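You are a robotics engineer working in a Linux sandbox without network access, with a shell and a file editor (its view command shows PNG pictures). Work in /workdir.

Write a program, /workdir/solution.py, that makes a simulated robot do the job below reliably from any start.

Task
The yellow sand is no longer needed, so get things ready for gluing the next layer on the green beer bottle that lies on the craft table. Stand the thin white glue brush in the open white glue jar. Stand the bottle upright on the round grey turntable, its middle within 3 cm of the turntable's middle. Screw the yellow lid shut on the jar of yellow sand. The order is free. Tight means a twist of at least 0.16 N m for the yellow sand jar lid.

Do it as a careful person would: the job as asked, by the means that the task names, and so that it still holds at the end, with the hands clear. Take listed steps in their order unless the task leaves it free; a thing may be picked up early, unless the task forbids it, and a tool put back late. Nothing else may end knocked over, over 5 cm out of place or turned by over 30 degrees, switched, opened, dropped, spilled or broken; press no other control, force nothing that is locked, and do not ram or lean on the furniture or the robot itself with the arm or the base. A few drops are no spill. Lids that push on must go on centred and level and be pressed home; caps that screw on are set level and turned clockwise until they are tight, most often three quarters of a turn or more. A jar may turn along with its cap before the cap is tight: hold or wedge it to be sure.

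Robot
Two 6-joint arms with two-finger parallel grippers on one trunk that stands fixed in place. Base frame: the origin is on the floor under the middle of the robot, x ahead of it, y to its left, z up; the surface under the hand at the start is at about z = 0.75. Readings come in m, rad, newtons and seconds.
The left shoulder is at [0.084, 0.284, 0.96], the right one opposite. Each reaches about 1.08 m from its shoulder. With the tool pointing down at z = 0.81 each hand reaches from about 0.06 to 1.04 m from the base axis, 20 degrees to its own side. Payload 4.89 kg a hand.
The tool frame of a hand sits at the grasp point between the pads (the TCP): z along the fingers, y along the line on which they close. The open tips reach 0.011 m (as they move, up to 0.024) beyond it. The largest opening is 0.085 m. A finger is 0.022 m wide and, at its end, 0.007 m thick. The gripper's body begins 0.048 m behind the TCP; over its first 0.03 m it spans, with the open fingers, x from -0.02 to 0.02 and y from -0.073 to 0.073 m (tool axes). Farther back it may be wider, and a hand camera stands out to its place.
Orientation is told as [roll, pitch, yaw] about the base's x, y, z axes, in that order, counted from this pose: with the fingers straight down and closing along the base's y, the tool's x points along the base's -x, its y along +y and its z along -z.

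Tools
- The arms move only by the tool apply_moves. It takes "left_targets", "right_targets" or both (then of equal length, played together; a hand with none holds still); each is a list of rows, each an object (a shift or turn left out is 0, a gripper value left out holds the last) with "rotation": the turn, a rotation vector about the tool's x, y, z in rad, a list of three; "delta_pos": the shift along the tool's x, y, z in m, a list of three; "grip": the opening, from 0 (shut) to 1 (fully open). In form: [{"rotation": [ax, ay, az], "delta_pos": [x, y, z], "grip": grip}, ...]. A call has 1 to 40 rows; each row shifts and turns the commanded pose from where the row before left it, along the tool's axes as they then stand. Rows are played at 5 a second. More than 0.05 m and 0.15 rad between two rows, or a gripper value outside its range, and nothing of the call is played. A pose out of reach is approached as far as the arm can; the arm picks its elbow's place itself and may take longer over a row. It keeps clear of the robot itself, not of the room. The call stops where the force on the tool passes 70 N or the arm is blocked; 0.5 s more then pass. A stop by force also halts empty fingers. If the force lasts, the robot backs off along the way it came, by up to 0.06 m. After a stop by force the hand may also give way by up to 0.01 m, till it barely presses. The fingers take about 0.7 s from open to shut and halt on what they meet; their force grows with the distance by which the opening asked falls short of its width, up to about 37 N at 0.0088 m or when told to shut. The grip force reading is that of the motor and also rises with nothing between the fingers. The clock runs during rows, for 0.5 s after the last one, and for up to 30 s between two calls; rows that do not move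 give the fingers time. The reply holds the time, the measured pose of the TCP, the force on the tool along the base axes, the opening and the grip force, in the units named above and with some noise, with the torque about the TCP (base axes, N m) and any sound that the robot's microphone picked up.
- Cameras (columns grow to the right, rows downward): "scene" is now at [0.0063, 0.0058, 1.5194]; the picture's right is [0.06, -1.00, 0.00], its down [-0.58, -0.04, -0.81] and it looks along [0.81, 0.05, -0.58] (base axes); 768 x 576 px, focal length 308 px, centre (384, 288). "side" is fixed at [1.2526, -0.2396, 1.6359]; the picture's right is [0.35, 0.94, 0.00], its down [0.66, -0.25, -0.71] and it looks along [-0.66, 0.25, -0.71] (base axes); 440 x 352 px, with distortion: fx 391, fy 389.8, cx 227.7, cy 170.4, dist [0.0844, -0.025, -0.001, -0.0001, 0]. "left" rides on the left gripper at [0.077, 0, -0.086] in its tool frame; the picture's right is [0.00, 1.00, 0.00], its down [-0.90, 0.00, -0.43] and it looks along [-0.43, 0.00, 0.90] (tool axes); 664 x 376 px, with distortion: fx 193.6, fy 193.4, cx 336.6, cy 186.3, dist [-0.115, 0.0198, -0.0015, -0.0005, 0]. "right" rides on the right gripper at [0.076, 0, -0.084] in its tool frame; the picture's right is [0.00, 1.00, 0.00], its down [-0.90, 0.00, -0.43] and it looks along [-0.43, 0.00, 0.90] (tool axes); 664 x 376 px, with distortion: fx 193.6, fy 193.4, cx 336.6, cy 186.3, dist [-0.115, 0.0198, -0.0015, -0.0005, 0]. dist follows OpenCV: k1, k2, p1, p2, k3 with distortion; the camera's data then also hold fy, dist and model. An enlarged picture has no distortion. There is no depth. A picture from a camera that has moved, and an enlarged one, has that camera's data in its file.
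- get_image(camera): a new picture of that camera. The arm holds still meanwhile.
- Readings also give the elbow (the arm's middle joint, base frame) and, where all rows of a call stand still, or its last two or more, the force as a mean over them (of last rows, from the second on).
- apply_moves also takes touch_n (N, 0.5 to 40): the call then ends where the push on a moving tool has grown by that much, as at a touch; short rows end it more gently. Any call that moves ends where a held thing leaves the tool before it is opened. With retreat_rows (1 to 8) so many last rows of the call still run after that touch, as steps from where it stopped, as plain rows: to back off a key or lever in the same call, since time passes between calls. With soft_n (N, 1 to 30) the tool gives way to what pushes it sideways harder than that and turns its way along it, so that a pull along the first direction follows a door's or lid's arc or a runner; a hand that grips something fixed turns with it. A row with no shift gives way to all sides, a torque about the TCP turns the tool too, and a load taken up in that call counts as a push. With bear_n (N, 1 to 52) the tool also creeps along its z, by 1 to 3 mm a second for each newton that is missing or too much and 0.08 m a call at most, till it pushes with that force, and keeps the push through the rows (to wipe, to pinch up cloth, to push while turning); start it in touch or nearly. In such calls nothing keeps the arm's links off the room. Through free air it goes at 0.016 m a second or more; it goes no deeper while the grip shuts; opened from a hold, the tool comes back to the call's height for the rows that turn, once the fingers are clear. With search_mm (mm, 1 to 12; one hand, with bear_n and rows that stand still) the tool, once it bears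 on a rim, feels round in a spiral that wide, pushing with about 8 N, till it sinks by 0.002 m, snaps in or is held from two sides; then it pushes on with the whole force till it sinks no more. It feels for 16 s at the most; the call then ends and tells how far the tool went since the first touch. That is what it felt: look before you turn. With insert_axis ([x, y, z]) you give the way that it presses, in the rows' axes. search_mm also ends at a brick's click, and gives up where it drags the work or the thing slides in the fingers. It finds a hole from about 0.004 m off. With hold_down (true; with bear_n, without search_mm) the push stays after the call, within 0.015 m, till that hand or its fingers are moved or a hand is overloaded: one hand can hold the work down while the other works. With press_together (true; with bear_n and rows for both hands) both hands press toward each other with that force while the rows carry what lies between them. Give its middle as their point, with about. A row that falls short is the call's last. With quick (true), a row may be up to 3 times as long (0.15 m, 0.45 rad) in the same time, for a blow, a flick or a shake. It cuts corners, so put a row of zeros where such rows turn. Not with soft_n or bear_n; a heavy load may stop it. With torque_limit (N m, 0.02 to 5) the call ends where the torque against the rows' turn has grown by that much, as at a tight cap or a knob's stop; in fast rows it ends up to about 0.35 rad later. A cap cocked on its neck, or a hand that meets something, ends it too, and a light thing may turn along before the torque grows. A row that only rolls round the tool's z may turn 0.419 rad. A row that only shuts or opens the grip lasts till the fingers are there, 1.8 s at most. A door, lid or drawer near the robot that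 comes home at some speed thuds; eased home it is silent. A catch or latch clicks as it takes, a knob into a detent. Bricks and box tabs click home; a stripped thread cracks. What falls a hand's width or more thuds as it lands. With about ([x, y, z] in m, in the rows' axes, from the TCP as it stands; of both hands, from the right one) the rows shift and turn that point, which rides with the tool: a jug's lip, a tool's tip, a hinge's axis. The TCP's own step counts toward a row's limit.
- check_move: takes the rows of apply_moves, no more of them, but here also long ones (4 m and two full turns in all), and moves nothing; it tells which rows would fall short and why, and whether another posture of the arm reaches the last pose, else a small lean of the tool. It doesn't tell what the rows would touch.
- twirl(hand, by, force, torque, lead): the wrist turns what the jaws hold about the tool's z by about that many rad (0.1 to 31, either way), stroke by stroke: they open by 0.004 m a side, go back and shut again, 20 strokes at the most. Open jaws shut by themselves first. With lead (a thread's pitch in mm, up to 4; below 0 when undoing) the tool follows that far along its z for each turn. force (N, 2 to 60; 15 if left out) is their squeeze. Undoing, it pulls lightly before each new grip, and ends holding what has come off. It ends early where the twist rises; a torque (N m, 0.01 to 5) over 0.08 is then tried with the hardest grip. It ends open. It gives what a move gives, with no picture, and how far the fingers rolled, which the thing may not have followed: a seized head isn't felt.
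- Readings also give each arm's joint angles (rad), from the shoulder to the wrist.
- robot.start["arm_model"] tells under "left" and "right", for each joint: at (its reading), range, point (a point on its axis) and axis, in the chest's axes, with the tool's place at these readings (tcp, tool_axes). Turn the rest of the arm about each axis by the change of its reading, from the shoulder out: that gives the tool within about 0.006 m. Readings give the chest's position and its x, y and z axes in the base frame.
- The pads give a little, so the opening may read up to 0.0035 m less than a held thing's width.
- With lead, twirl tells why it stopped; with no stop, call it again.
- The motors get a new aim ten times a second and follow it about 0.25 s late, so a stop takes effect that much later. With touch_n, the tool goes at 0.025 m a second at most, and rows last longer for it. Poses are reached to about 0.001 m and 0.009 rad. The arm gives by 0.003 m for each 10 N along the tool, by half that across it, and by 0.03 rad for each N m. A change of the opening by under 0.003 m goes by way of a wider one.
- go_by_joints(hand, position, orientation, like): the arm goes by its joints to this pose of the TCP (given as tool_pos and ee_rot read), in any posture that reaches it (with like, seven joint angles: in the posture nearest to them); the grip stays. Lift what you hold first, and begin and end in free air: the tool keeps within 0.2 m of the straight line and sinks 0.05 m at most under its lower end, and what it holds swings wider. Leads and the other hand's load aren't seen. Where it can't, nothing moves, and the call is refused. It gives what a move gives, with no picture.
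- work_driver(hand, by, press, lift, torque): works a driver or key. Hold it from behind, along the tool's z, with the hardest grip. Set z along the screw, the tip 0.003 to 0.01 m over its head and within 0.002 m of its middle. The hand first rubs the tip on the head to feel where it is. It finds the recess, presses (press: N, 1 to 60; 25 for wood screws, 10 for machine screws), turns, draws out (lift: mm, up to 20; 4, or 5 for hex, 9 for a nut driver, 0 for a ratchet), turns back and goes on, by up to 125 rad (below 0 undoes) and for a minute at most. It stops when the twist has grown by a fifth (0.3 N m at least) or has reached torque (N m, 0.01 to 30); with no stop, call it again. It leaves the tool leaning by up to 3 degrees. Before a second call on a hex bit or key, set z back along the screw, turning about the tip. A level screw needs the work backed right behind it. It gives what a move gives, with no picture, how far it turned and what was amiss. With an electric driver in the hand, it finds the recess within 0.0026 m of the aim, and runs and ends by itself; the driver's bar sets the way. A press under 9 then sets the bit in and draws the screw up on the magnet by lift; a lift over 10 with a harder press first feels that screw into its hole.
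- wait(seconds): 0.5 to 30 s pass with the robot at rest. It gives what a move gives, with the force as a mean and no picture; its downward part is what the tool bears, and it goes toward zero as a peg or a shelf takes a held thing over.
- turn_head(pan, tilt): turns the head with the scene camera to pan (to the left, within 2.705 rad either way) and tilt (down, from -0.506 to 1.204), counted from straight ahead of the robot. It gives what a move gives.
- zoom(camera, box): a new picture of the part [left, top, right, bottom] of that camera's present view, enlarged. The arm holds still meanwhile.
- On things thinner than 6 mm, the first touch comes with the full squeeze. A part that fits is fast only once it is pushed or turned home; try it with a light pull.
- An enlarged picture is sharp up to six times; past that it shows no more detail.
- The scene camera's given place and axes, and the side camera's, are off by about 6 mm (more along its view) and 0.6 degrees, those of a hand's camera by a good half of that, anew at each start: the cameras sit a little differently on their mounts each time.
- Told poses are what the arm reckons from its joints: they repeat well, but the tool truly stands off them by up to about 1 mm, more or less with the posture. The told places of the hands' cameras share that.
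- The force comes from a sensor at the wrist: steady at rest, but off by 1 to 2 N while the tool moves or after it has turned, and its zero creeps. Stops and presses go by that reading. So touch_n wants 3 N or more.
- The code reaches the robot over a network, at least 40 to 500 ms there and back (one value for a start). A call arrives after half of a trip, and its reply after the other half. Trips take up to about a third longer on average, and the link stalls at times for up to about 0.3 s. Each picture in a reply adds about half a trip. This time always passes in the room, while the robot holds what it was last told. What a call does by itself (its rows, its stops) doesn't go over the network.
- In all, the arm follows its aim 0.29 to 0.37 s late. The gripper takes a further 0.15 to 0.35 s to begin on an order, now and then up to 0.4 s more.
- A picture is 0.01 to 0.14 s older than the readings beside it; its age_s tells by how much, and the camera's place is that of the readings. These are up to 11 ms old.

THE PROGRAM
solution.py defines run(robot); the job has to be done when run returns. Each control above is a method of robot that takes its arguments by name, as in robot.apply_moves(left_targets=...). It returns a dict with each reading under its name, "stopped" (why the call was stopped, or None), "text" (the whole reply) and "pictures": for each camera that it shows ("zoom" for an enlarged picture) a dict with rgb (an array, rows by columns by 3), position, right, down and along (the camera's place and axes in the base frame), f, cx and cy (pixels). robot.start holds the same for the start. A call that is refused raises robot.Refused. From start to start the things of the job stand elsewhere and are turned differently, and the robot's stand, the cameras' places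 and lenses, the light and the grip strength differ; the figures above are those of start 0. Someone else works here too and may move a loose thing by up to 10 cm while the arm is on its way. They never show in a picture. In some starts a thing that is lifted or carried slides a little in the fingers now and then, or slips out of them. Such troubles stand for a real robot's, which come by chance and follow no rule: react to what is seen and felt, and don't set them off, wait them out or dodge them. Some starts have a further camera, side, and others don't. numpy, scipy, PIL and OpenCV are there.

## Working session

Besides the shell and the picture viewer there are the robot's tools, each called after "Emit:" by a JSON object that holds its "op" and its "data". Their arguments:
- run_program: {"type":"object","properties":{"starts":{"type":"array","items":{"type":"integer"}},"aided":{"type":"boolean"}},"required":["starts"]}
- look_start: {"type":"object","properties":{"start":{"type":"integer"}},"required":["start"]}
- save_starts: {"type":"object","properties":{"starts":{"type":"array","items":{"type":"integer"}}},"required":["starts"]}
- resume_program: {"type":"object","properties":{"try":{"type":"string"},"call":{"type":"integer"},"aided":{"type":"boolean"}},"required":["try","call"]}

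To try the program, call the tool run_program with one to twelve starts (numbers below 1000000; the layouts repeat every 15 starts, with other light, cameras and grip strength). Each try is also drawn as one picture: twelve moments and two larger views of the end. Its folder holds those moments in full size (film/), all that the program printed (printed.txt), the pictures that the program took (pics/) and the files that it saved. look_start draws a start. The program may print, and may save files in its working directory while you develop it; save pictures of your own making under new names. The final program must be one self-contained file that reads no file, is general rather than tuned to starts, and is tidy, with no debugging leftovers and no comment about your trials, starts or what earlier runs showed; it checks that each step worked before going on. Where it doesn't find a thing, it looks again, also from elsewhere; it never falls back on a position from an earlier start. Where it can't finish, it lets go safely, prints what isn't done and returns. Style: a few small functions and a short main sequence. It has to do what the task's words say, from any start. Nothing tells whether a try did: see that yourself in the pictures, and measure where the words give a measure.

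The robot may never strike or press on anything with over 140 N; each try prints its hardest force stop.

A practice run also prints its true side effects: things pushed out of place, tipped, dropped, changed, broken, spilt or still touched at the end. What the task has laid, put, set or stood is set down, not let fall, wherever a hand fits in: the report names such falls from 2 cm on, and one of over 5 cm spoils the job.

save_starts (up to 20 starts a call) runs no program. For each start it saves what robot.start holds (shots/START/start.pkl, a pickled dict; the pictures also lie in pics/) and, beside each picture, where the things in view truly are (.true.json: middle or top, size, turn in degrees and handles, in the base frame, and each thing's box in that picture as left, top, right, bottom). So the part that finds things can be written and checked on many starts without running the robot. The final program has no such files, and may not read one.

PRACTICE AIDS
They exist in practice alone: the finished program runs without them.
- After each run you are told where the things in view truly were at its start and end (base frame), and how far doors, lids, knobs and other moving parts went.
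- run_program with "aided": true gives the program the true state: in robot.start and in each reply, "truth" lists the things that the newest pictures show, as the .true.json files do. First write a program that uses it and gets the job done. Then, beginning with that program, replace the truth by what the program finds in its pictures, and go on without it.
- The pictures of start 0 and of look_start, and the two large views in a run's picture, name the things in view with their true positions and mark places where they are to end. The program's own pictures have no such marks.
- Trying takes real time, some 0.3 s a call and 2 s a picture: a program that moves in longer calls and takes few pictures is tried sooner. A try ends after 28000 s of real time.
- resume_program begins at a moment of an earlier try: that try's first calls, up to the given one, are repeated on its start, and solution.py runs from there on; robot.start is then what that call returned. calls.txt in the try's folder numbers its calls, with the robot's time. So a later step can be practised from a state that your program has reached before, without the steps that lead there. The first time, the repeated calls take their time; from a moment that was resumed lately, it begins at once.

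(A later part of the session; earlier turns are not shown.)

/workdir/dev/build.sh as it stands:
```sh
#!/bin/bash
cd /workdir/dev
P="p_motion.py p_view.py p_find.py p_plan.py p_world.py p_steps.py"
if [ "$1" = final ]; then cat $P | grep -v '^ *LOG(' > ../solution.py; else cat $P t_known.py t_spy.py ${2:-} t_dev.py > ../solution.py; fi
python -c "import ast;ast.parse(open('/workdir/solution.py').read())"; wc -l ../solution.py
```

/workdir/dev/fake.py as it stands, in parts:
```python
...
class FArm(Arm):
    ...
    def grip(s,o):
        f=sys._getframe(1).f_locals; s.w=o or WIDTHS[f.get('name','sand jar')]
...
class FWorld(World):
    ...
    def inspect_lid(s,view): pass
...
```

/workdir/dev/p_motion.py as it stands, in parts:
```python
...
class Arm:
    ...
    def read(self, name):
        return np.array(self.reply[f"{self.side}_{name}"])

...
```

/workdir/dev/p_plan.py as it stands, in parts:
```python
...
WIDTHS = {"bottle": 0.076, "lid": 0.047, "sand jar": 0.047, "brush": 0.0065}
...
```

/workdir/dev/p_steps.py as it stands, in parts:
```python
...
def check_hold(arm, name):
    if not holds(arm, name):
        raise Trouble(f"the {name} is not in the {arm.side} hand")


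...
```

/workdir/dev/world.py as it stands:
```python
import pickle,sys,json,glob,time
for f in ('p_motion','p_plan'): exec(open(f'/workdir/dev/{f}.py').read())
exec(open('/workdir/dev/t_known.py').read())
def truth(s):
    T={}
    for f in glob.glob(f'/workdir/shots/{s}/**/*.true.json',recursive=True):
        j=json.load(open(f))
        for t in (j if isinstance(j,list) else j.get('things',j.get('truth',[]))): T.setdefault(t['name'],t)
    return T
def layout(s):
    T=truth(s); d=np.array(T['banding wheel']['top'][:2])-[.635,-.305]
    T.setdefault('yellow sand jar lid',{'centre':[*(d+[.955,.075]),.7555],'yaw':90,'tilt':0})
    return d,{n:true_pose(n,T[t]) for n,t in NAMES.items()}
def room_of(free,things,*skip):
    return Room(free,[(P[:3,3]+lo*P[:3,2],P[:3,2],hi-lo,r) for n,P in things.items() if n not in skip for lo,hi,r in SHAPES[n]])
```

```bash
cd /workdir && cat dev/p_view.py dev/p_find.py
```

```text
# ---------------------------------------------------------------- pictures

def ramp(values, low, high):
    return np.clip((values - low) / (high - low), 0, 1)


def grid_of(reach, cell):
    """The x and y of the cells that lie within a reach (or one for x and one for y) of the origin."""
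    return np.meshgrid(*(np.arange(-half, half + 1) * cell for half in np.rint(np.ones(2) * reach / cell)))


class View:
    """A picture without distortion, with its camera's lens and pose (x to the right, y down, z ahead)."""

    def __init__(self, picture, mount=np.eye(4)):
        f, centre = picture["f"], (picture["cx"] - 0.5, picture["cy"] - 0.5)
        self.lens = np.array([[f, 0, centre[0]], [0, picture.get("fy", f), centre[1]], [0, 0, 1]])
        self.rgb = cv2.undistort(picture["rgb"], self.lens, np.array(picture.get("dist", [0.0] * 5))).astype(np.float32)
        self.pose = frame(picture["position"], unit(picture["right"]), unit(picture["along"])) @ mount

    @cached_property
    def tints(self):
        """How far each pixel is of the colours that tell things from the wooden table, from 0 to 1."""
        red, green, blue = np.moveaxis(np.log(self.rgb + 8), -1, 0)
        warm, sunny = red - green, green - blue
        light = self.rgb[..., 0] / np.percentile(self.rgb[..., 0], 80)
        wood = min(np.median(np.append(sunny[(light > 0.85) & (sunny > 0.25)], 0.5)), 0.5)
        yellow = ramp(sunny / wood, 1.2, 1.84) * ramp(warm, -0.15, -0.05) * ramp(warm, 0.55, 0.4)
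        pale = ramp(abs(warm) + abs(sunny), 0.75, 0.25) * ramp(light, 0.25, 0.4)
        return {"yellow": yellow, "bright yellow": yellow * ramp(light, 0.6, 0.8), "pale": pale, "white": pale * ramp(light, 0.55, 0.8),
                "green": ramp(sunny - 2 * warm, 0.35, 0.8) * ramp(sunny, 0.1, 0.35), "dark": ramp(light, 1.2, 0)}

    def project(self, points):
        rays = carry(self.lens @ np.linalg.inv(self.pose)[:3], points)
        return rays[..., :2] / rays[..., 2:]

    def flat(self, image, plane, reach, cell):
        """An image of this view, drawn on a grid in a pose's x-y plane; NaN where it isn't seen."""
        x, y = grid_of(reach, cell)
        cells = [[cell, 0, x.min()], [0, cell, y.min()], [0, 0, 0], [0, 0, 1]]
        return cv2.warpPerspective(image, self.lens @ (np.linalg.inv(self.pose) @ plane @ cells)[:3], x.shape[::-1],
                                   flags=cv2.INTER_LINEAR | cv2.WARP_INVERSE_MAP, borderValue=(np.nan,) * 4)


def settle(view, image, pose, edges, freedoms):
    """Move a pose by its freedoms (rows of shift and turn) till its edges best part bright from dark in an image of the view."""
    steps = np.array(list(product(range(-4, 5), repeat=len(freedoms))))
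    for share in (1, 0.5, 0.25, 0.1, 0.04):
        points, ways = edges(carry(np.linalg.inv(pose), view.pose[:3, 3])[0])
        poses = pose @ motion(*np.hsplit(share * steps @ freedoms, 2))
        pixels = (view.project(carry(poses, points + sign * max(0.003 * share, 0.0008) * ways)) for sign in (-1, 1))
        inner, outer = (ndimage.map_coordinates(image, part.T[::-1], order=1, cval=np.nan) for part in pixels)
        contrast = np.nan_to_num(inner - outer).mean(0) - 0.002 * share * abs(steps).sum(1)
        pose = poses[np.argmax(contrast)]
    return contrast.max(), pose


def cylinder_edges(low, high, radius, eye):
    """Points on a cylinder's outline as an eye sees it, and the ways outward."""
    heading, half = np.arctan2(eye[1], eye[0]), np.arccos(min(radius / np.hypot(*eye[:2]), 1))
    ring, near = level(heading + ALL_ROUND), np.cos(ALL_ROUND) > np.cos(half)
    parts = [(z, way, sign) for z, sign in ((low, -1), (high, 1)) for way in ring[near != (sign * (eye[2] - z) > 0)]]
    parts += [(z, level(heading + side * half), 0) for z in np.arange(low, high, radius / 10) for side in (-1, 1)]
    return np.array([(radius * way + z * UP, unit(way + sign * UP)) for z, way, sign in parts]).swapaxes(0, 1)


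def finger_edges(_eye):
    """Points (tool frame) on the outline of the open fingers as the hand's camera sees it, and the ways outward."""
    half, tip = FULL_OPENING / 2, tip_reach(FULL_OPENING)
    edges = [((-0.007, half, tip), (0.007, half, tip), (0, 0, 1)),
             ((0.01, half + 0.002, tip - 0.001), (0.01, half + 0.005, tip - 0.001), (0, 0, 1)),
             ((-0.011, half, -0.022), (-0.011, half, 0.006), (-1, 0, 0)),
             ((0.011, half + 0.007, 0.002), (0.011, half + 0.007, 0.007), (0, 1, 0))]
    points = np.concatenate([np.linspace(a, b, 8) * (1, sign, 1) for a, b, _ in edges for sign in (-1, 1)])
    return points, np.repeat([np.multiply(way, (1, sign, 1)) for *_, way in edges for sign in (-1, 1)], 8, 0)


def mount_error(views, tool):
    """A hand camera's shift on its mount, from where the dark fingers show in views of which the last is at this tool pose."""
    darkness = -np.max([view.rgb.max(-1) for view in views], 0)
    seen = settle(views[-1], darkness, tool, finger_edges, 0.003 * np.eye(6)[:3])[1]
    return motion((tool - seen)[:3, 3] @ views[-1].pose[:3, :3])


def stereo(a, b, reach=0.56, cell=0.0025):
    """Points on the edges that two views from the same height show."""
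    eye, step = a.pose[:3, 3], b.pose[:3, 3] - a.pose[:3, 3]
    plane = frame([eye[0] + 0.05, eye[1], TABLE], unit(step * [1, 1, 0]), UP)
    logs = [view.flat(np.log(view.rgb + 40), plane, reach, cell) for view in (a, b)]
    images = [np.nan_to_num(120 * (log - 3.6)).astype(np.uint8) for log in logs]
    matcher = cv2.StereoSGBM_create(-48, 128, 5, P1=200, P2=1200, disp12MaxDiff=1, preFilterCap=31, uniquenessRatio=15,
                                    speckleWindowSize=20, speckleRange=1)
    shifts = matcher.compute(*(np.pad(image, ((0, 0), (80, 48), (0, 0))) for image in images))[:, 80:-48] / 16 * cell
    edges = abs(cv2.Sobel(cv2.GaussianBlur(logs[0], (0, 0), 0.8), -1, 1, 0, scale=1 / 8)).max(-1) > 0.018
    x, y, shifts = (values[edges & (shifts > 0)] for values in (*grid_of(reach, cell), shifts))
    points = carry(plane, np.stack([x, y, 0 * x], -1))
    return points + (eye - points) * (shifts / (shifts + np.linalg.norm(step)))[:, None]


def height_map(pairs):
    """The height of what stands on each cell of the area, where at least three pairs of views agree on it."""
    levels = TABLE + np.arange(0, 0.36, CELL)
    bins = [np.append(axis, axis[-1] + CELL) - CELL / 2 for axis in (*CELLS, levels)]
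    votes = sum(ndimage.maximum_filter1d(np.histogramdd(stereo(*pair), bins)[0] >= 2, 3).astype(int) for pair in pairs)
    return ((votes >= 3) * levels).max(-1)


# ---------------------------------------------------------------- finding things

def disc(radius, hole=0):
    return lambda x, y: (hole <= np.hypot(x, y)) & (np.hypot(x, y) < radius)


def bars(*parts):
    """The outline of cylinders (from, to, radius) that lie along x."""
    return lambda x, y: np.any([(low < x) & (x < high) & (abs(y) < radius) for low, high, radius in parts], 0)


def lying(name):
    """A lying thing's pose, in a frame on the table under its middle."""
    return frame([-SHAPES[name][-1][1] / 2, 0, SHAPES[name][0][2]], UP, np.array([1, 0, 0]))


BOTTLE = bars((-0.13, 0.04, 0.032), (0.04, 0.07, 0.022), (0.07, 0.135, 0.013))
Seen = namedtuple("Seen", "state pose")
# How a thing looks in one of its states: its half size, the least fit that tells it from afar and from close by,
# marks (a tint that fills an outline at some height) and its pose in the marks' frame.
Look = namedtuple("Look", "thing size far near marks pose", defaults=[np.eye(4)])
LOOKS = {
    "turntable": Look("turntable", 0.09, 0.25, 0.15, [("pale", 0.062, disc(0.09))]),
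    "glue jar": Look("glue jar", 0.034, 0.2, 0.15, [("pale", 0.09, disc(0.028)), ("pale", 0.06, disc(0.034)), ("pale", 0.02, disc(0.034))]),
    "open jar": Look("sand jar", 0.024, 0.07, 0.25, [("pale", 0.078, disc(0.0215, 0.0185)), ("yellow", 0.022, disc(0.02))]),
    "capped jar": Look("sand jar", 0.024, 0.16, 0.4, [("bright yellow", 0.078, disc(0.024))]),
    "lid": Look("lid", 0.024, 0.2, 0.4, [("bright yellow", 0.006, disc(0.024))]),
    "lying bottle": Look("bottle", 0.14, 0.27, 0.22, [("green", 0.037, BOTTLE)], lying("bottle")),
    "standing bottle": Look("bottle", 0.034, 0.15, 0, [("green", z, disc(0.032)) for z in (0.14, 0.08, 0.2)], motion(0.062 * UP)),
    "lying brush": Look("brush", 0.095, 0.17, 0.3, [
        ("white", 0.004, bars((-0.05, 0.0865, 0.0035))), ("dark", 0.004, bars((-0.073, -0.05, 0.0035)))], lying("brush")),
}
HELD_BOTTLE = Look("bottle", 0.14, 0.18, 0, [("green", 0, BOTTLE)])
HANDLE = Look("brush", 0.03, 0.32, 0, [("white", 0, bars((-0.03, 0.03, 0.0025)))])

# The tint and cylinder by whose outline a thing is measured, and the ways in which it may be off (shift and turn).
OUTLINES = {"lid": ("yellow", (0, 0.0085, 0.0237)), "bottle": ("green", (0.008, 0.17, 0.0327))}
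ADRIFT = 0.002 * np.eye(6)[:3]
ROLLING = np.array([(0, 0.003, 0, 0, 0, 0), (0, 0, 0.006, 0, 0, 0), (0, 0.001, 0, 0.012, 0, 0)])


def edge_filter(outline, size, cell, heading):
    """Weights that compare what lies just inside an outline with what lies just outside."""
    width = max(1.5 * cell, 0.0015)
    x, y = grid_of(size + 3 * width, cell / 3)
    inside = outline(x * np.cos(heading) + y * np.sin(heading), y * np.cos(heading) - x * np.sin(heading))
    inside = cv2.blur(inside.astype(np.float32), (3, 3))[len(x) // 2 % 3::3, len(x) // 2 % 3::3]
    weights = inside - cv2.GaussianBlur(inside, (0, 0), width / cell)
    return weights / weights.clip(0).sum()


def match(views, look, plane, reach, cell, headings):
    """How well, from 0 to 1, and in which frame the views best show a look's marks on a part of a plane."""
    border = round((look.size + 0.005) / cell) + 5
    layers = []
    for tint, height, _ in look.marks:
        flats = np.array([view.flat(view.tints[tint], plane @ motion(height * UP), reach + border * cell, cell) for view in views])
        layers.append(np.nansum(flats, 0) / np.maximum(np.isfinite(flats).sum(0), len(views) / 5, dtype=np.float32))
    x, y = grid_of(reach + border * cell, cell)
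    inner, matches = np.s_[border:-border, border:-border], []
    for heading in headings:
        fits = [cv2.filter2D(layer, -1, edge_filter(mark[2], look.size, cell, heading)) for layer, mark in zip(layers, look.marks)]
        fit = np.prod(np.clip(fits, 0, 1), 0)[inner] ** (1 / len(fits))
        best = np.argmax(fit)
        matches.append((fit.flat[best], plane @ frame([x[inner].flat[best], y[inner].flat[best], 0], level(heading), UP)))
    return max(matches, key=lambda found: found[0])


def find(views, look, plane, reach, coarse, fine):
    """How well and at which pose the views show a look: all its marks on a coarse grid, then the first on a fine one."""
    lies = look.pose[2, 2] == 0
    fit, plane = match(views, look, plane, reach, coarse, ALL_ROUND if lies else [0.0])
    headings = np.radians(np.arange(-4, 4.1, 0.5)) if lies else [0.0]
    return fit, match(views, look._replace(marks=look.marks[:1]), plane, 2 * coarse, fine, headings)[1] @ look.pose


def find_things(views):
    """The state and pose of each thing that views of the whole table show."""
    table, reach = motion([*AREA.mean(0), TABLE]), np.array([0.4, 0.75])
    found = {state: find(views, look, table, reach, 0.004, 0.0015) for state, look in LOOKS.items()}
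    return {LOOKS[state].thing: Seen(state, pose)
            for state, (fit, pose) in sorted(found.items(), key=lambda item: item[1][0]) if fit > LOOKS[state].far}


def find_near(view, seen):
    """The pose at which one view shows a thing near where it was seen before."""
    look = LOOKS[seen.state]
    fit, pose = find([view], look, seen.pose @ np.linalg.inv(look.pose), 0.12, 0.002, 0.0004)
    if fit < look.near:
        raise Trouble(f"the {look.thing} is no longer where it was")
    return pose


def measure(view, name, guesses, freedoms):
    """The pose near one of some guesses at which a thing's outline best fits a view."""
    tint, cylinder = OUTLINES[name]
    fits = [settle(view, view.tints[tint], guess, partial(cylinder_edges, *cylinder), freedoms) for guess in guesses]
    fit, pose = max(fits, key=lambda found: found[0])
    if fit < 0.2:
        raise Trouble(f"the {name} does not show where it should")
    return pose


def match_upright(view, look, middle, reach, cell, step):
    """How well and in which frame a view shows a look that stands about upright at a point."""
    plane = frame(middle, UP, unit((view.pose[:3, 3] - middle) * [1, 1, 0]))
    return match([view], look, plane, np.array(reach), cell, np.radians(np.arange(-24, 25, step)))


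def bottle_lean(view, tool):
    """By what angle a bottle that is held about upright leans about the fingers' closing line; 0 if the view doesn't tell."""
    fit, found = match_upright(view, HELD_BOTTLE, tool[:3, 3], (0.06, 0.04), 0.002, 1)
    normal = unit(np.cross(found[:3, 0], found[:3, 3] - view.pose[:3, 3]))
    sideways = normal @ np.cross(tool[:3, 1], UP)
    return np.arctan(-normal[2] / sideways) if fit > HELD_BOTTLE.far and abs(sideways) > 0.3 else 0


def handle_shows(views, jar):
    """Whether the clearest views show the brush's handle rising from a jar."""
    fits = [match_upright(view, HANDLE, jar[:3, 3] + 0.14 * UP, (0.004, 0.036), 0.0015, 3)[0] for view in views]
    return np.mean(sorted(fits)[-5:]) > HANDLE.far
```

```bash
cd /workdir && cat dev/p_plan.py dev/p_world.py
```

```text
# ---------------------------------------------------------------- planning a grasp

def hold(slope, flip, point, edge, width):
    """A tool pose in a thing's frame. The fingers slope toward its foot, flip 1 puts the camera on the foot's side,
    and one end (edge 1 or -1) or the middle (0) of the fingertips' end edge lies at a point (x, z) of the thing."""
    way, upward = np.array([-np.cos(slope), 0, -np.sin(slope)]), np.array([-np.sin(slope), 0, np.cos(slope)])
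    return frame([point[0], 0, point[1]] - 0.011 * edge * upward - tip_reach(width) * way, -flip * upward, way)


STEEP = (1.37, 1.22, 1.07, 0.92, 0.77)
HOLDS = {
    "bottle": [hold(slope, flip, (-0.013, 0.118), 0, 0.076) for flip in (1, -1) for slope in (0.3, 0.15, 0.45)],
    "lid": [hold(slope, -1, (0.003, 0.0015), -1, 0.047) for slope in STEEP],
    "sand jar": [hold(slope, -1, (0.003, 0.054), -1, 0.047) for slope in STEEP],
    "brush": [hold(slope, 1, (-0.003, 0.13), 1, 0.007) for slope in (0.7, 0.5, 0.3)],
}
STEADYING = hold(0.12, 1, (-0.012, 0.028), 0, 0.047)
SCREWING = hold(np.pi / 2, 1, (0, 0.0745), 0, 0.047)
OPENINGS = {"bottle": FULL_OPENING, "lid": 0.062, "sand jar": 0.065, "brush": 0.03}
WIDTHS = {"bottle": 0.076, "lid": 0.047, "sand jar": 0.047, "brush": 0.0065}
DROPS = {"bottle": 0.05, "lid": 0.04, "sand jar": 0.04, "brush": 0.12}
SIGHTS = {"lid": (0.06, 0), "brush": (0.02, 0.5)}


def way_out(poses, distance=0.08):
    """The paths on which open fingers leave a thing: upward, or a shorter way backward where they lie flat."""
    closing = poses[..., :3, 1]
    ways = np.where(poses[..., 2:3, 2] < -0.66, unit(UP - closing * closing[..., 2:]), -0.65 * poses[..., :3, 2])
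    return motion(ways[..., None, :] * np.linspace(0, distance, 5)[:, None]) @ poses[..., None, :, :]


def load_of(name, grasp):
    """Balls in the tool frame that cover a thing which is held in this way."""
    balls = np.array([(0, 0, z, radius) for low, high, radius in SHAPES[name]
                      for z in np.arange(low + min(radius, (high - low) / 2), high, 0.02)])
    return np.c_[carry(np.linalg.inv(grasp), balls[:, :3]), balls[:, 3]]


def roomiest(gaps, poses):
    """The pose that, like its neighbours, has the most room, as (clearance, pose)."""
    best = np.argmax(np.minimum(gaps, 0.04) + 0.2 * ndimage.gaussian_filter1d(gaps.clip(-0.05, 0.08), 2, mode="nearest"))
    return gaps[best], poses[best]


def sightings(room, side, name, grasp, ends):
    """For tool poses that set a thing down: raised poses from which the hand's camera sees that place, and their clearances."""
    back, pitch = SIGHTS[name]
    shifts = np.outer(DROPS[name] + np.arange(0, 0.11, 0.02), UP) - back * unit(ends[..., None, :3, 2] * [1, 1, 0])
    poses = motion(shifts) @ ends[..., None, :, :] @ motion(turn=(0, pitch, 0))
    return poses, room.clearance(side, poses[..., None, :, :], WIDTHS[name], load_of(name, grasp))


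def best_hold(room, side, name, pose, grasp, bringing=False):
    """The roomiest tool pose with which a hold takes a thing from a pose or brings it there, as (clearance, tool pose)."""
    upright = abs(pose[2, 2]) > 0.7
    spins = ALL_ROUND if upright else np.linspace(-0.4, 0.4, 9) if name == "bottle" else np.zeros(1)
    poses = spun(pose, spins) @ grasp
    gaps = room.clearance(side, way_out(poses), OPENINGS[name]) - 0.01 * abs(spins) * (not upright)
    if bringing:
        way_down = motion(np.outer(np.linspace(0, DROPS[name], 5), UP)) @ poses[:, None]
        gaps = np.minimum(gaps, room.clearance(side, way_down, WIDTHS[name]))
    if bringing and upright and name in SIGHTS:
        gaps = np.minimum(gaps, sightings(room, side, name, grasp, poses)[1].max(-1))
    return roomiest(gaps, poses)


def plan_transfer(room, goal_room, name, pose, goal):
    """The arm, hold and tool pose with which a thing is best taken for its goal."""
    plans = []
    for side, (rank, grasp) in product(SIDES, enumerate(HOLDS[name])):
        gap_a, start = best_hold(room, side, name, pose, grasp)
        gap_b, end = best_hold(goal_room, side, name, goal, grasp, bringing=True)
        merit = min(gap_a, gap_b, 0.03) + 0.1 * (min(gap_a, 0.05) + min(gap_b, 0.05)) - 0.0025 * rank
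        plans.append((merit, min(gap_a, gap_b), side, grasp, start, end))
    for _, gap, side, grasp, start, end in sorted(plans, key=lambda plan: -plan[0]):
        lifted, over = motion(0.04 * UP) @ start, motion(DROPS[name] * UP) @ end
        if gap > 0 and best_route(goal_room, side, lifted, over, OPENINGS[name], load_of(name, grasp))[0] > 0:
            return side, grasp, start
    raise Trouble(f"no arm can take the {name} to its place")


def arm_cylinders(side, poses, opening):
    """Cylinders that cover an arm's wrist and hand at some poses."""
    centres, radii, _ = arm_balls(side, poses)
    hand = np.vstack(hand_balls(opening))
    centres = np.concatenate([centres[:, -12:], carry(poses, hand[:, :3])], 1).reshape(-1, 3)
    radii = np.tile(np.concatenate([radii[-12:], hand[:, 3]]), len(poses))
    return [(centre - 0.7 * radius * UP, UP, 1.4 * radius, radius) for centre, radius in zip(centres, radii)]


# ---------------------------------------------------------------- what is known of the table

Held = namedtuple("Held", "name arm grasp home")
# What each thing is to be put on or in, and how high over that one's foot.
GOALS = {"bottle": ("turntable", 0.062), "lid": ("sand jar", 0.073), "brush": ("glue jar", 0.006), "sand jar": ("sand jar", 0)}


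def apart(name, a, b):
    """How far the ends of a thing move from one pose to another."""
    return np.linalg.norm(carry(a - b, np.outer([0, SHAPES[name][-1][1]], UP)), axis=1).max()


class World:
    """The arms, the things of the job as last seen, what is held, and the free space between all other things."""

    def __init__(self, robot):
        self.robot, self.arms = robot, {side: Arm(robot, side) for side in SIDES}
        self.things, self.views, self.head = {}, [], None
        self.free = free_space(np.full([len(axis) for axis in CELLS], TABLE + 0.25))
        self.held, self.misses = None, 0

    def state(self, name):
        return self.things[name].state if name in self.things else None

    def pose(self, name):
        if name not in self.things:
            self.misses += 1
            raise Trouble(f"the {name} is not to be seen")
        return self.things[name].pose

    def goal(self, name):
        base, height = GOALS[name]
        return motion(self.pose(base)[:3, 3] + height * UP)

    def move(self, name, pose):
        """Note a thing's new pose; gives how far that is from the old one."""
        distance = apart(name, pose, self.pose(name))
        self.things[name] = self.things[name]._replace(pose=pose)
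        return distance

    def room(self, *ignored):
        return Room(self.free, [(pose[:3, 3] + low * pose[:3, 2], pose[:3, 2], high - low, radius)
                                for name, (_, pose) in self.things.items() if name not in ignored for low, high, radius in SHAPES[name]])

    def goal_room(self, name):
        return self.room(name, GOALS[name][0])

    def other(self, arm):
        return next(other for other in self.arms.values() if other is not arm)

    def use(self, side):
        """An arm, with the other one out of its way."""
        arm = self.arms[side]
        self.other(arm).park(self.room().plus(arm_cylinders(side, arm.aim[None], arm.opening)))
        return arm

    def head_view(self):
        self.robot.turn_head(pan=0, tilt=0.8)
        return View(self.robot.get_image(camera="scene")["pictures"]["scene"])

    def survey(self):
        """Look the whole table over, from other places after each miss, and leave the hands clear of it."""
        rounds = [self.use(side).look_round(0.15 * (self.misses % 3)) for side in SIDES]
        self.use("left")
        self.views, self.head = sum(rounds, []), self.head_view()
        self.things = find_things(self.views)
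        heights = height_map([pair for views in rounds for pair in zip(views, views[1:] + views[:1])])
        tops = np.dstack([*np.meshgrid(*CELLS, indexing="ij"), heights])
        known = Room(np.ones((1, 1, 1)), self.room().cylinders)
        explained = np.min([known.gap(tops - depth * UP) for depth in (0.01, 0.035, 0.06)], 0) < 0.016
        self.free = free_space(np.where(explained | (heights < TABLE + 0.025), 0, heights))

    def inspect(self, view, name):
        """Find a thing again in a hand's close view; gives how far it has moved."""
        pose = find_near(view, self.things[name])
        if name == "bottle":
            pose = measure(view, name, (pose, self.pose(name)), ROLLING if self.state(name) == "lying bottle" else ADRIFT[:2])
        return self.move(name, pose)

    def track(self, view, name):
        """Follow a thing as it moves in the head's view, unless it is hidden there; gives how far it has moved."""
        try:
            shift = (find_near(view, self.things[name]) - find_near(self.head, self.things[name]))[:3, 3]
        except Trouble:
            return 0
        self.head = view
        return self.move(name, motion(shift) @ self.pose(name))

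    def inspect_lid(self, view):
        """Measure how the held lid sits in the fingers now."""
        name, arm, grasp, _ = self.held
        pose = measure(view, name, [arm.measured() @ np.linalg.inv(grasp)], ADRIFT)
        self.held = self.held._replace(grasp=np.linalg.inv(pose) @ arm.measured())

    def inspect_lean(self, view):
        """Measure how the held bottle has turned between the pads; gives that angle."""
        lean = bottle_lean(view, self.held.arm.aim)
        self.held = self.held._replace(grasp=self.held.grasp @ motion(turn=(0, -lean, 0)))
        return abs(lean)
```

```bash
cd /workdir && cat dev/p_steps.py
```

```text
# ---------------------------------------------------------------- taking, bringing and setting down

def holds(arm, name):
    return abs(arm.opening - WIDTHS[name]) < 0.004


def check_hold(arm, name):
    if not holds(arm, name):
        raise Trouble(f"the {name} is not in the {arm.side} hand")


def approach(world, name):
    """Bring an open hand near a thing, following it if it has been moved; gives the arm, its hold and its tool pose."""
    for _ in range(4):
        seen = world.pose(name)
        side, grasp, start = plan_transfer(world.room(name), world.goal_room(name), name, seen, world.goal(name))
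        arm = world.use(side)
        arm.grip(OPENINGS[name])
        arm.travel(world.room(), way_out(start)[-1])
        if world.inspect(arm.look(close=name in ("lid", "sand jar")), name) < 0.012:
            return arm, grasp, world.pose(name) @ np.linalg.inv(seen) @ start
    raise Trouble(f"the {name} does not stay in one place")


def take(world, name):
    """Grasp a thing in a way that suits its goal and lift it a little; gives the arm that holds it."""
    arm, grasp, start = approach(world, name)
    arm.go(way_out(start, 0.06)[-1], touch_n=10)
    if arm.feel(start, 6, 0.005) and np.linalg.norm((arm.aim - start)[:3, 3]) > 0.003:
        raise Trouble(f"the fingers met something on their way to the {name}")
    arm.grip(0)
    check_hold(arm, name)
    world.held = Held(name, arm, grasp, world.pose(name))
    arm.go(motion(0.04 * UP) @ arm.aim, 0.01)
    check_hold(arm, name)
    return arm


def release_pose(world, goal):
    """The tool pose that sets the held thing at a goal."""
    name, arm, grasp, _ = world.held
    gap, end = best_hold(world.goal_room(name), arm.side, name, goal, grasp, bringing=True)
    if gap < 0:
        raise Trouble(f"there is no room to set the {name} down")
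    return end


def carry_to(world, pose):
    name, arm, grasp, _ = world.held
    arm.travel(world.room(name), pose, load_of(name, grasp))
    check_hold(arm, name)


def bring(world, goal):
    """Carry the held thing to just above a goal; gives the tool pose that sets it there."""
    name, end = world.held.name, release_pose(world, goal)
    carry_to(world, motion(DROPS[name] * UP) @ end)
    return end


def sight_goal(world):
    """Carry the held thing to where the hand's camera sees what it is meant for, and find that again; gives the view."""
    name, arm, grasp, _ = world.held
    for _ in range(4):
        poses, gaps = sightings(world.room(name), arm.side, name, grasp, release_pose(world, world.goal(name)))
        carry_to(world, poses[np.argmax(gaps.clip(-1, 0.02))])
        view = arm.look(close=name == "lid")
        if world.inspect(view, GOALS[name][0]) < 0.012:
            return view
    raise Trouble(f"the {GOALS[name][0]} does not stay in one place")


def let_go(world):
    name, arm, grasp, _ = world.held
    world.held = None
    world.move(name, arm.aim @ np.linalg.inv(grasp))
    arm.grip(OPENINGS[name])
    arm.go(way_out(arm.aim)[-1])


def set_down(world, goal):
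    """Bring the held thing to a goal, lower it till it stands and let it go."""
    name, arm, _, _ = world.held
    end = bring(world, goal)
    touched = arm.feel(motion(0.012 * UP) @ end, 4, 0.005) or arm.feel(motion(-0.02 * UP) @ end, 4, 0.002)
    if not touched or arm.aim[2, 3] > end[2, 3] + 0.035:
        raise Trouble(f"the {name} does not come to stand at its place")
    let_go(world)


def recover(world):
    """After a failed step: free the hands, and put what is still held back where it was taken from."""
    held = world.held if world.held and holds(world.held.arm, world.held.name) else None
    for arm in world.arms.values():
        if not arm.parked and not (held and held.arm is arm):
            arm.grip(min(arm.opening + 0.02, FULL_OPENING))
            arm.follow(way_out(arm.aim))
    if held:
        with suppress(Trouble):
            world.use(held.arm.side).follow([motion(DROPS[held.name] / 2 * UP) @ held.arm.aim])
            bring(world, held.home)
        held.arm.feel(motion((TABLE - held.arm.aim[2, 3]) * UP) @ held.arm.aim, 4, 0.003)
        with suppress(Trouble):
            let_go(world)
    world.held = None


# ---------------------------------------------------------------- the sand jar

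def lid_sinks(world, seat):
    """Press the held lid gently onto the jar; True if it has sunk over the neck instead of stopping on the rim."""
    arm = world.held.arm
    arm.go(motion(0.009 * UP) @ seat)
    touched = arm.feel(motion(-0.006 * UP) @ seat, 3.5, 0.0005)
    world.inspect_lid(arm.look(close=True))
    heights = (arm.aim - seat)[2, 3], (arm.aim @ np.linalg.inv(world.held.grasp) - world.goal("lid"))[2, 3]
    LOG("press", touched, np.array(heights) * 1000)
    return touched and min(heights) < 0.0022


def put_lid_on(world):
    """Set the lid on the jar's neck, trying on a fine spiral round where the neck is seen."""
    arm, home = take(world, "lid"), world.held.home
    for count in range(14):
        world.inspect_lid(sight_goal(world))
        seat = motion(0.0009 * np.sqrt(count) * level(2.4 * count)) @ bring(world, world.goal("lid"))
        if lid_sinks(world, seat):
            let_go(world)
            del world.things["lid"]
            world.things["sand jar"] = Seen("capped jar", world.pose("sand jar"))
            return
        # If the jar is not seen again, it hangs from the lid and belongs back here.
        world.held = world.held._replace(home=world.goal("lid"))
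        arm.go(motion(DROPS["lid"] * UP) @ seat)
    world.held = world.held._replace(home=home)
    raise Trouble("the lid does not go onto the jar")


def hand_over(world, pose, grasp):
    """Take the held jar over with the other hand, at this tool pose."""
    giver, taker = world.held.arm, world.other(world.held.arm)
    taker.grip(0.07)
    taker.travel(world.room().plus(arm_cylinders(giver.side, giver.aim[None], giver.opening)), way_out(pose)[-1])
    taker.go(pose, touch_n=8)
    taker.grip(0)
    check_hold(taker, "sand jar")
    world.held = world.held._replace(arm=taker, grasp=grasp)
    giver.grip(0.07)
    giver.go(way_out(giver.aim)[-1])


def tighten(arm, room, lid, pose):
    """Turn a lid whose jar is held fast, from this tool pose; True if it has come tight."""
    arm.travel(room, way_out(pose, 0.03)[-1])
    arm.go(motion((measure(arm.look(close=True), "lid", [lid], ADRIFT) - lid)[:3, 3]) @ pose, touch_n=8)
    tight = any("rose to the torque" in arm.twirl(by=10, force=30, torque=0.27, lead=3.6) for _ in range(2))
    arm.grip(0.07)
    arm.go(way_out(arm.aim, 0.04)[-1])
    return tight


def screw_lid(world):
    """Lift the jar clear of the clutter, where one hand can hold it while the other turns the lid, and put it back."""
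    arm = take(world, "sand jar")
    helper, room, (_, _, grasp, home) = world.other(arm), world.room("sand jar"), world.held
    place = motion([0.62, 0.1 * SIDES[arm.side], 1.06])
    turning = rolled(arm.side, (place @ SCREWING)[:3, 3], -UP, np.linspace(-2.7, 2.7, 10))
    poses = spun(place, ALL_ROUND) @ STEADYING
    steady = roomiest(room.plus(arm_cylinders(arm.side, turning, 0.062)).clearance(helper.side, way_out(poses), 0.07), poses)[1]
    beside = room.plus(arm_cylinders(helper.side, way_out(steady)[::2], 0.07))
    offer = best_hold(beside, arm.side, "sand jar", place, grasp)[1]
    carry_to(world, offer)
    world.move("sand jar", place)
    hand_over(world, steady, STEADYING)
    tight = tighten(arm, beside, motion(GOALS["lid"][1] * UP) @ place, turning[0])
    hand_over(world, offer, grasp)
    world.use(arm.side)
    set_down(world, home)
    if not tight:
        raise Trouble("the lid has not come tight")


def shut_jar(world):
    if world.state("sand jar") == "open jar":
        put_lid_on(world)
    screw_lid(world)


def jar_is_shut(world):
    return world.state("sand jar") == "capped jar"


# ---------------------------------------------------------------- the bottle and the brush

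def stand_bottle(world):
    take(world, "bottle")
    for _ in range(3):
        bring(world, world.goal("bottle"))
        view = world.head_view()
        moved, lean = world.track(view, "turntable"), world.inspect_lean(view)
        if moved < 0.012 and lean < 0.04:
            break
    set_down(world, world.goal("bottle"))


def bottle_stands(world):
    return (world.state("bottle") == "standing bottle" and "turntable" in world.things
            and apart("bottle", world.pose("bottle"), world.goal("bottle")) < 0.022)


def stand_brush(world):
    take(world, "brush")
    sight_goal(world)
    set_down(world, world.goal("brush"))


def brush_stands(world):
    return "glue jar" in world.things and handle_shows(world.views, world.pose("glue jar"))


# ---------------------------------------------------------------- the job

Step = namedtuple("Step", "task do shows")
STEPS = [Step("screw the yellow lid shut on the sand jar", shut_jar, jar_is_shut),
         Step("stand the bottle on the middle of the turntable", stand_bottle, bottle_stands),
         Step("stand the brush in the glue jar", stand_brush, brush_stands)]
TRIES = 4


def run(robot):
    world, tries, carried_out, undone = World(robot), Counter(), set(), STEPS
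    for _ in range(len(STEPS) * TRIES + 3):
        try:
            world.survey()
            undone = [step for step in STEPS if not (step in carried_out and step.shows(world))]
            step = next((step for step in undone if tries[step] < TRIES), None)
            if step is None:
                break
            tries[step] += 1
            step.do(world)
            carried_out.add(step)
        except (Trouble, robot.Refused) as trouble:
            print(f"Trouble: {trouble}")
            recover(world)
    print("\n".join(f"Not done: {step.task}" for step in undone) or "The job is done.")
```

```bash
cd /workdir && cat dev/fake.py && cat dev/both.sh dev/lg.sh && cat dev/t_spy.py dev/t_dev.py
```

```text
import pickle,sys,json,glob,time,os
for f in ('p_motion','p_view','p_find','p_plan','p_world','p_steps','t_known'): exec(open(f'/workdir/dev/{f}.py').read())
src=open('/workdir/dev/world.py').read(); exec(src[src.index('def truth'):])
def LOG(*a): pass
OUT=[]; LOW=[]
class FArm(Arm):
    def __init__(s,side): s.side=side; s.rest=Arm(type('R',(),{'start':{side+'_ee_rot':[0,0,0],side+'_tool_pos':[0,0,0]}}),side).rest; s.aim=s.rest; s.w=FULL_OPENING; s.n=0
    opening=property(lambda s:s.w)
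    def measured(s): return s.aim
    def follow(s,poses,**k):
        if arm_balls(s.side,np.array(poses))[2].min()<0: LOW.append('UNREACH:'+sys._getframe(3).f_code.co_name)
        s.aim=poses[-1]
    def feel(s,pose,*a):
        f=sys._getframe(1).f_locals
        s.aim=f.get('end',f.get('seat',pose)); return 'start' not in f
    def grip(s,o):
        f=sys._getframe(1).f_locals; s.w=o or WIDTHS[f.get('name','sand jar')]
    def weight(s): s.n+=1; return s.n
    def twirl(s,**k): s.aim=spun(s.aim,RNG.uniform(1,5.3)); return 'rose to the torque'
    def look(s,close=False): return None
    def travel(s,room,pose,load=NO_BALLS):
        g=best_route(room,s.side,s.aim,pose,s.w,load)[0]
        if g<0.012: LOW.append(f'{sys._getframe(1).f_code.co_name}<{sys._getframe(2).f_code.co_name}:{g*1000:.0f}')
        Arm.travel(s,room,pose,load)
class FWorld(World):
    def __init__(s,free,th):
        s.arms={k:FArm(k) for k in SIDES}; s.free=free; s.held=None; s.misses=0
        st={'bottle':'lying bottle','brush':'lying brush','sand jar':'open jar'}; s.things={n:Seen(st.get(n,n),P) for n,P in th.items()}
    def inspect(s,*a): return 0
    def track(s,*a): return 0
    def inspect_lid(s,view): pass
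    def head_view(s): return None
def measure(v,n,g,f): return g[0]
LEANS=[]
def bottle_lean(v,t): return LEANS.pop() if LEANS else 0
_pt=plan_transfer
def plan_transfer(room,gr,n,p,g):
    r=_pt(room,gr,n,p,g); b,e=best_hold(gr,r[0],n,g,r[1],True)
    OUT.append(f"{n[:3]} {r[0][0]}{[i for i,h in enumerate(HOLDS[n]) if h is r[1]][0]} {best_hold(room,r[0],n,p,r[1])[0]*1000:.0f}/{b*1000:.0f} az{np.degrees(np.arctan2(e[1,2],e[0,2])):.0f}"); return r
def play(free,th,steps=(shut_jar,stand_bottle,stand_brush)):
    w=FWorld(free,th); OUT.clear(); LOW.clear(); LEANS[:]=[np.radians(TILT)]
    for step in steps:
        try: step(w); w.use('left'); w.use('right')
        except Trouble as e:
            import traceback; OUT.append(f'FAIL({e} @{[f.name for f in traceback.extract_tb(e.__traceback__)][-3:-1]})'); w.held=None
            for a in w.arms.values(): a.aim=a.rest
    return ' | '.join(OUT)+'  '+' '.join(LOW)
def free_for(s,d):
    f=f'/workdir/dev/maps/{s}.npy'
    if os.path.exists(f): return np.load(f).astype(float)
    H=known_heights(d); return free_space(np.where(H>0,H+0.01,0))-0.005
RNG=np.random.default_rng(0); TILT=float(os.environ.get('TILT',0))
if __name__=='__main__':
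    for s in [int(a) for a in sys.argv[1:]] or range(15):
        d,th=layout(s); print(s,play(free_for(s,d),th,[globals()[k] for k in os.environ.get('STEPS','shut_jar stand_bottle stand_brush').split()]),flush=True)
#!/bin/bash
cd /workdir; export OMP_NUM_THREADS=1 OPENBLAS_NUM_THREADS=1
python $1 0 2 4 6 8 10 12 14 > /tmp/a.txt 2>&1 & python $1 1 3 5 7 9 11 13 > /tmp/b.txt 2>&1; wait; cat /tmp/a.txt /tmp/b.txt | sort -n -s
#!/bin/bash
for r in "$@"; do echo == $r; grep -e MOVED -e SLIDE -e LEFT -e RECOVER -e press -e twirl -e lean -e 'let go' -e sound -e handle -e 'moved 0.0[1-9]' -e 'moved 0.1' $r/log.txt | sed -e 's/^\[[0-9]*\]   //' -e "s/{'stopped': 'the twist at the wrist//" -e 's/  */ /g' | cut -c1-170; done

class Spy:
    """dev only: logs changes of the true state"""
    def __init__(s,robot):
        s.r=robot; s.start=robot.start; s.Refused=robot.Refused; s.T={}; s.last={}; s.tool={}; s.rel={}; s.t=0; s.pics=[]; s.tag=''; s.note(robot.start,'start')
    def note(s,r,call):
        s.t=r.get('t',s.t)
        for side in SIDES:
            if side+'_tool_pos' in r:
                m=Rotation.from_euler('xyz',r[side+'_ee_rot']).as_matrix(); s.tool[side]=(frame(np.array(r[side+'_tool_pos']),-m[:,0],-m[:,2]),r[side+'_grasp_force'],r[side+'_width'])
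        for k in r:
            if not k.startswith(('left','right','chest','head','stopped','text','truth','pictures')) and k not in('t','taken') and 'times;' not in k and call not in('twirl','start'): LOG(f'  [{s.t:.0f}] {k}: {str(r[k])[:120]}')
        for t in r.get('truth',[]):
            n=t['name']
            if n=='banding wheel' and 'top' not in t: continue
            s.T[n]=t
            if n not in NAMES.values() and n not in ('rinsing glass','small spray bottle'): continue
            c=np.array(t.get('centre',t.get('top'))); holder=[k for k,(P,f,w) in s.tool.items() if f>8 and w>0.003 and np.linalg.norm(P[:3,3]-c)<0.08 and (n!='yellow sand jar' or P[2,3]-c[2]<0.045)]
            if holder:
                P=s.tool[holder[0]][0]; rel=(c-P[:3,3])@P[:3,:3]; old=s.rel.get(n)
                if old is None or old[0]!=holder[0]: s.rel[n]=(holder[0],rel)
                elif np.linalg.norm(rel-old[1])>0.0022: LOG(f'  [{s.t:.0f}] SLIDE {n} by {((rel-old[1])*1000).round(1)} at {c} tilt {t.get("tilt")}'); s.rel[n]=(holder[0],rel)
                s.last[n]=c
            else:
                was=s.rel.pop(n,None)
                if n in s.last and np.linalg.norm(c-s.last[n])>0.005: LOG(f'  [{s.t:.0f}] {"LEFT HAND" if was else "MOVED"} {n} {s.last[n]} -> {c} yaw {t.get("yaw")} tilt {t.get("tilt")} tools {[P[:3,3].round(2).tolist() for P,_,_ in s.tool.values()]}')
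                s.last[n]=c
    def __getattr__(s,name):
        def call(**k):
            r=getattr(s.r,name)(**k); s.note(r,name)
            for cam,p in r.get('pictures',{}).items():
                s.pics.append(dict(p,cam=k.get('camera',cam),tag=s.tag,t=s.t,tools={a:b[0] for a,b in s.tool.items()},widths={a:b[2] for a,b in s.tool.items()},truth={n:t for n,t in s.T.items() if n in NAMES.values()}))
            return r
        return call

# dev harness
import traceback, sys
SPY=None
def LOG(*a):
    line=f'[{SPY.t if SPY else 0:.0f}] '+' '.join(str(np.round(x,3)) if isinstance(x,(np.ndarray,float,np.floating)) else str(x) for x in a)
    open('log.txt','a').write(line+'\n')
def e_of(n,P):
    t=SPY.T.get(NAMES[n])
    if t is None: return '?'
    Q=true_pose(n,t); L=SHAPES[n][-1][1]
    return str((1000*(carry(P,np.array([L/2*UP]))-carry(Q,np.array([L/2*UP])))[0]).round(1))+f'a{np.degrees(np.arccos(np.clip(P[:3,2]@Q[:3,2],-1,1))):.1f}t{t.get("tilt")}'
def wrap(owner,name,after=None,before=None):
    ns=owner if isinstance(owner,dict) else None
    f=ns[name] if ns else getattr(owner,name)
    def g(*a,**k):
        if before: before(*a,**k)
        r=f(*a,**k)
        if after: after(r,*a,**k)
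        return r
    if ns: ns[name]=g
    else: setattr(owner,name,g)
def tag(t): SPY.tag=t
G=globals(); NS=[0]
def pre_survey(w): NS[0]+=1; tag('survey' if NS[0]==1 else f'survey{NS[0]}')
def post_survey(r,w):
    tag('close'); LOG('SURVEY',' | '.join(f'{s.state} {e_of(n,s.pose)}' for n,s in w.things.items())); np.save(f'free{NS[0]}.npy',w.free.astype(np.float16))
wrap(World,'survey',post_survey,pre_survey)
FITS=[]
wrap(G,'find',lambda r,*a: FITS.append(f'{r[0]*100:.0f}'))
wrap(G,'find_things',lambda r,*a: LOG('fits',' '.join(f'{k}={f}' for k,f in zip(LOOKS,FITS[-len(LOOKS):]))))
wrap(G,'settle',lambda r,*a: FITS.append(f's{r[0]*100:.0f}'))
wrap(World,'inspect',lambda r,w,v,n: LOG('inspect',n,'moved',r,FITS[-3:] if n=='bottle' else FITS[-1],e_of(n,w.pose(n))))
wrap(World,'track',lambda r,w,v,n: LOG('track',r,FITS[-2:],e_of(n,w.pose(n))))
wrap(G,'measure',lambda r,v,n,g,f: LOG('measure',n,FITS[-1],'shift',(r-g[-1])[:3,3]*1000,e_of(n,r)) if f is ADRIFT else None)
wrap(G,'plan_transfer',lambda r,room,gr,n,p,g: LOG('plan',n,r[0],[i for i,h in enumerate(HOLDS[n]) if h is r[1]],best_hold(room,r[0],n,p,r[1])[0],best_hold(gr,r[0],n,g,r[1],True)[0]))
UPF=[]
wrap(G,'match_upright',lambda r,*a: UPF.append(r[0]))
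wrap(G,'handle_shows',lambda r,*a: LOG('handle',r,np.mean(sorted(UPF[-24:])[-5:])))
wrap(G,'bottle_lean',lambda r,*a: LOG('lean',np.degrees(r),UPF[-1],'true',SPY.T['beer bottle'].get('tilt')))
wrap(G,'let_go',None,lambda w: LOG('let go',w.held.name,e_of(w.held.name,w.held.arm.aim@np.linalg.inv(w.held.grasp)),'foot z',(w.held.arm.aim@np.linalg.inv(w.held.grasp))[2,3]))
wrap(Arm,'twirl',lambda r,a,**k: LOG('twirl',{k:v for k,v in a.reply.items() if not k.startswith(('left','right','chest','head','truth','text','pictures'))}))
wrap(G,'recover',None,lambda w: LOG('RECOVER',str(sys.exc_info()[1]),[f.name for f in traceback.extract_tb(sys.exc_info()[2]) if f.name!='g']))
_run=run
def run(robot):
    global SPY
    SPY=Spy(robot)
    try: _run(SPY)
    finally:
        for p in SPY.pics: p['rgb']=cv2.imencode('.png',p['rgb'])[1]
        pickle.dump(SPY.pics,open('pics.pkl','wb'))
```

```bash
cd /workdir && python - <<'E'
p='dev/p_steps.py'; s=open(p).read()
s=s.replace('''def approach(world, name):''','''def close_on(arm, name):
    """Close the fingers just far enough for their full force, so that they don't knock a thing that slips out."""
    arm.grip(max(WIDTHS[name] - 0.012, 0))
    check_hold(arm, name)


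def approach(world, name):''')
s=s.replace('''    arm.grip(0)
    check_hold(arm, name)
''','''    close_on(arm, name)
''')
s=s.replace('''    taker.grip(0)
    check_hold(taker, "sand jar")
''','''    close_on(taker, "sand jar")
''')
open(p,'w').write(s)
p='dev/fake.py'; s=open(p).read()
s=s.replace("s.w=o or WIDTHS[f.get('name','sand jar')]","s.w=WIDTHS[f['name']] if sys._getframe(1).f_code.co_name=='close_on' else o")
s=s.replace("    def inspect_lid(s,view): pass","    def inspect_lid(s,view): pass")
open(p,'w').write(s)
E
grep -n "grip(0)" dev/p_*.py; time dev/both.sh dev/fake.py
```

```text
0 lid l1 13/56 az48 | san l0 48/44 az54 | bot r0 15/43 az18 | bru l0 26/59 az102  carry_to<bring:10
1 lid l2 57/46 az-54 | san r0 34/31 az54 | bot r2 58/49 az30 | bru l0 26/64 az102  carry_to<bring:11 carry_to<bring:9
2 lid l1 40/64 az-96 | san l0 59/59 az-102 | bot r0 70/42 az24 | bru l0 33/39 az108  carry_to<bring:10
3 lid l1 57/31 az102 | san l0 26/24 az96 | bot r0 60/43 az18 | bru l0 26/60 az96  carry_to<bring:10 carry_to<bring:8
4 lid l0 39/43 az-114 | san l0 34/29 az-114 | bot r0 17/27 az-0 | bru l0 30/59 az96  carry_to<bring:10 carry_to<bring:11 carry_to<bring:9
5 lid l1 58/41 az-108 | san l0 38/33 az-96 | bot r0 16/43 az18 | bru l0 26/61 az96  carry_to<bring:10 carry_to<bring:11
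6 lid l1 55/36 az-66 | san l0 39/36 az108 | bot r0 60/43 az18 | bru l0 26/59 az96  carry_to<bring:10
7 lid l2 58/44 az-36 | san r1 58/58 az42 | bot r2 58/43 az30 | bru l0 33/39 az108  carry_to<bring:11 carry_to<bring:9
8 lid l2 41/40 az-42 | san r1 35/35 az72 | bot r0 70/42 az24 | bru l0 33/39 az108  carry_to<bring:11
9 lid l2 57/26 az24 | san l0 17/15 az138 | bot r0 55/40 az12 | bru l2 22/50 az96  carry_to<bring:11 carry_to<bring:5
10 lid l0 30/30 az-60 | san l0 20/19 az-162 | bot r2 58/49 az30 | bru l0 26/59 az96  carry_to<bring:10 carry_to<bring:9
11 lid l3 26/76 az-78 | san l0 68/68 az-84 | bot r0 63/42 az24 | bru l0 33/39 az108  carry_to<bring:11
12 lid r0 40/35 az102 | san l0 32/29 az102 | bot r2 22/47 az24 | bru l2 7/55 az96  carry_to<bring:10 carry_to<bring:9
13 lid l1 19/38 az54 | san r0 37/37 az60 | bot r0 70/42 az24 | bru l0 33/39 az108  carry_to<bring:10
14 lid l1 12/42 az48 | san l0 41/41 az48 | bot r0 63/42 az24 | bru l0 33/39 az108  carry_to<bring:10
real	1m48.301s
user	3m23.610s
sys	0m3.124s
```

```bash
cd /workdir && dev/build.sh
```

```text
1086 ../solution.py
```

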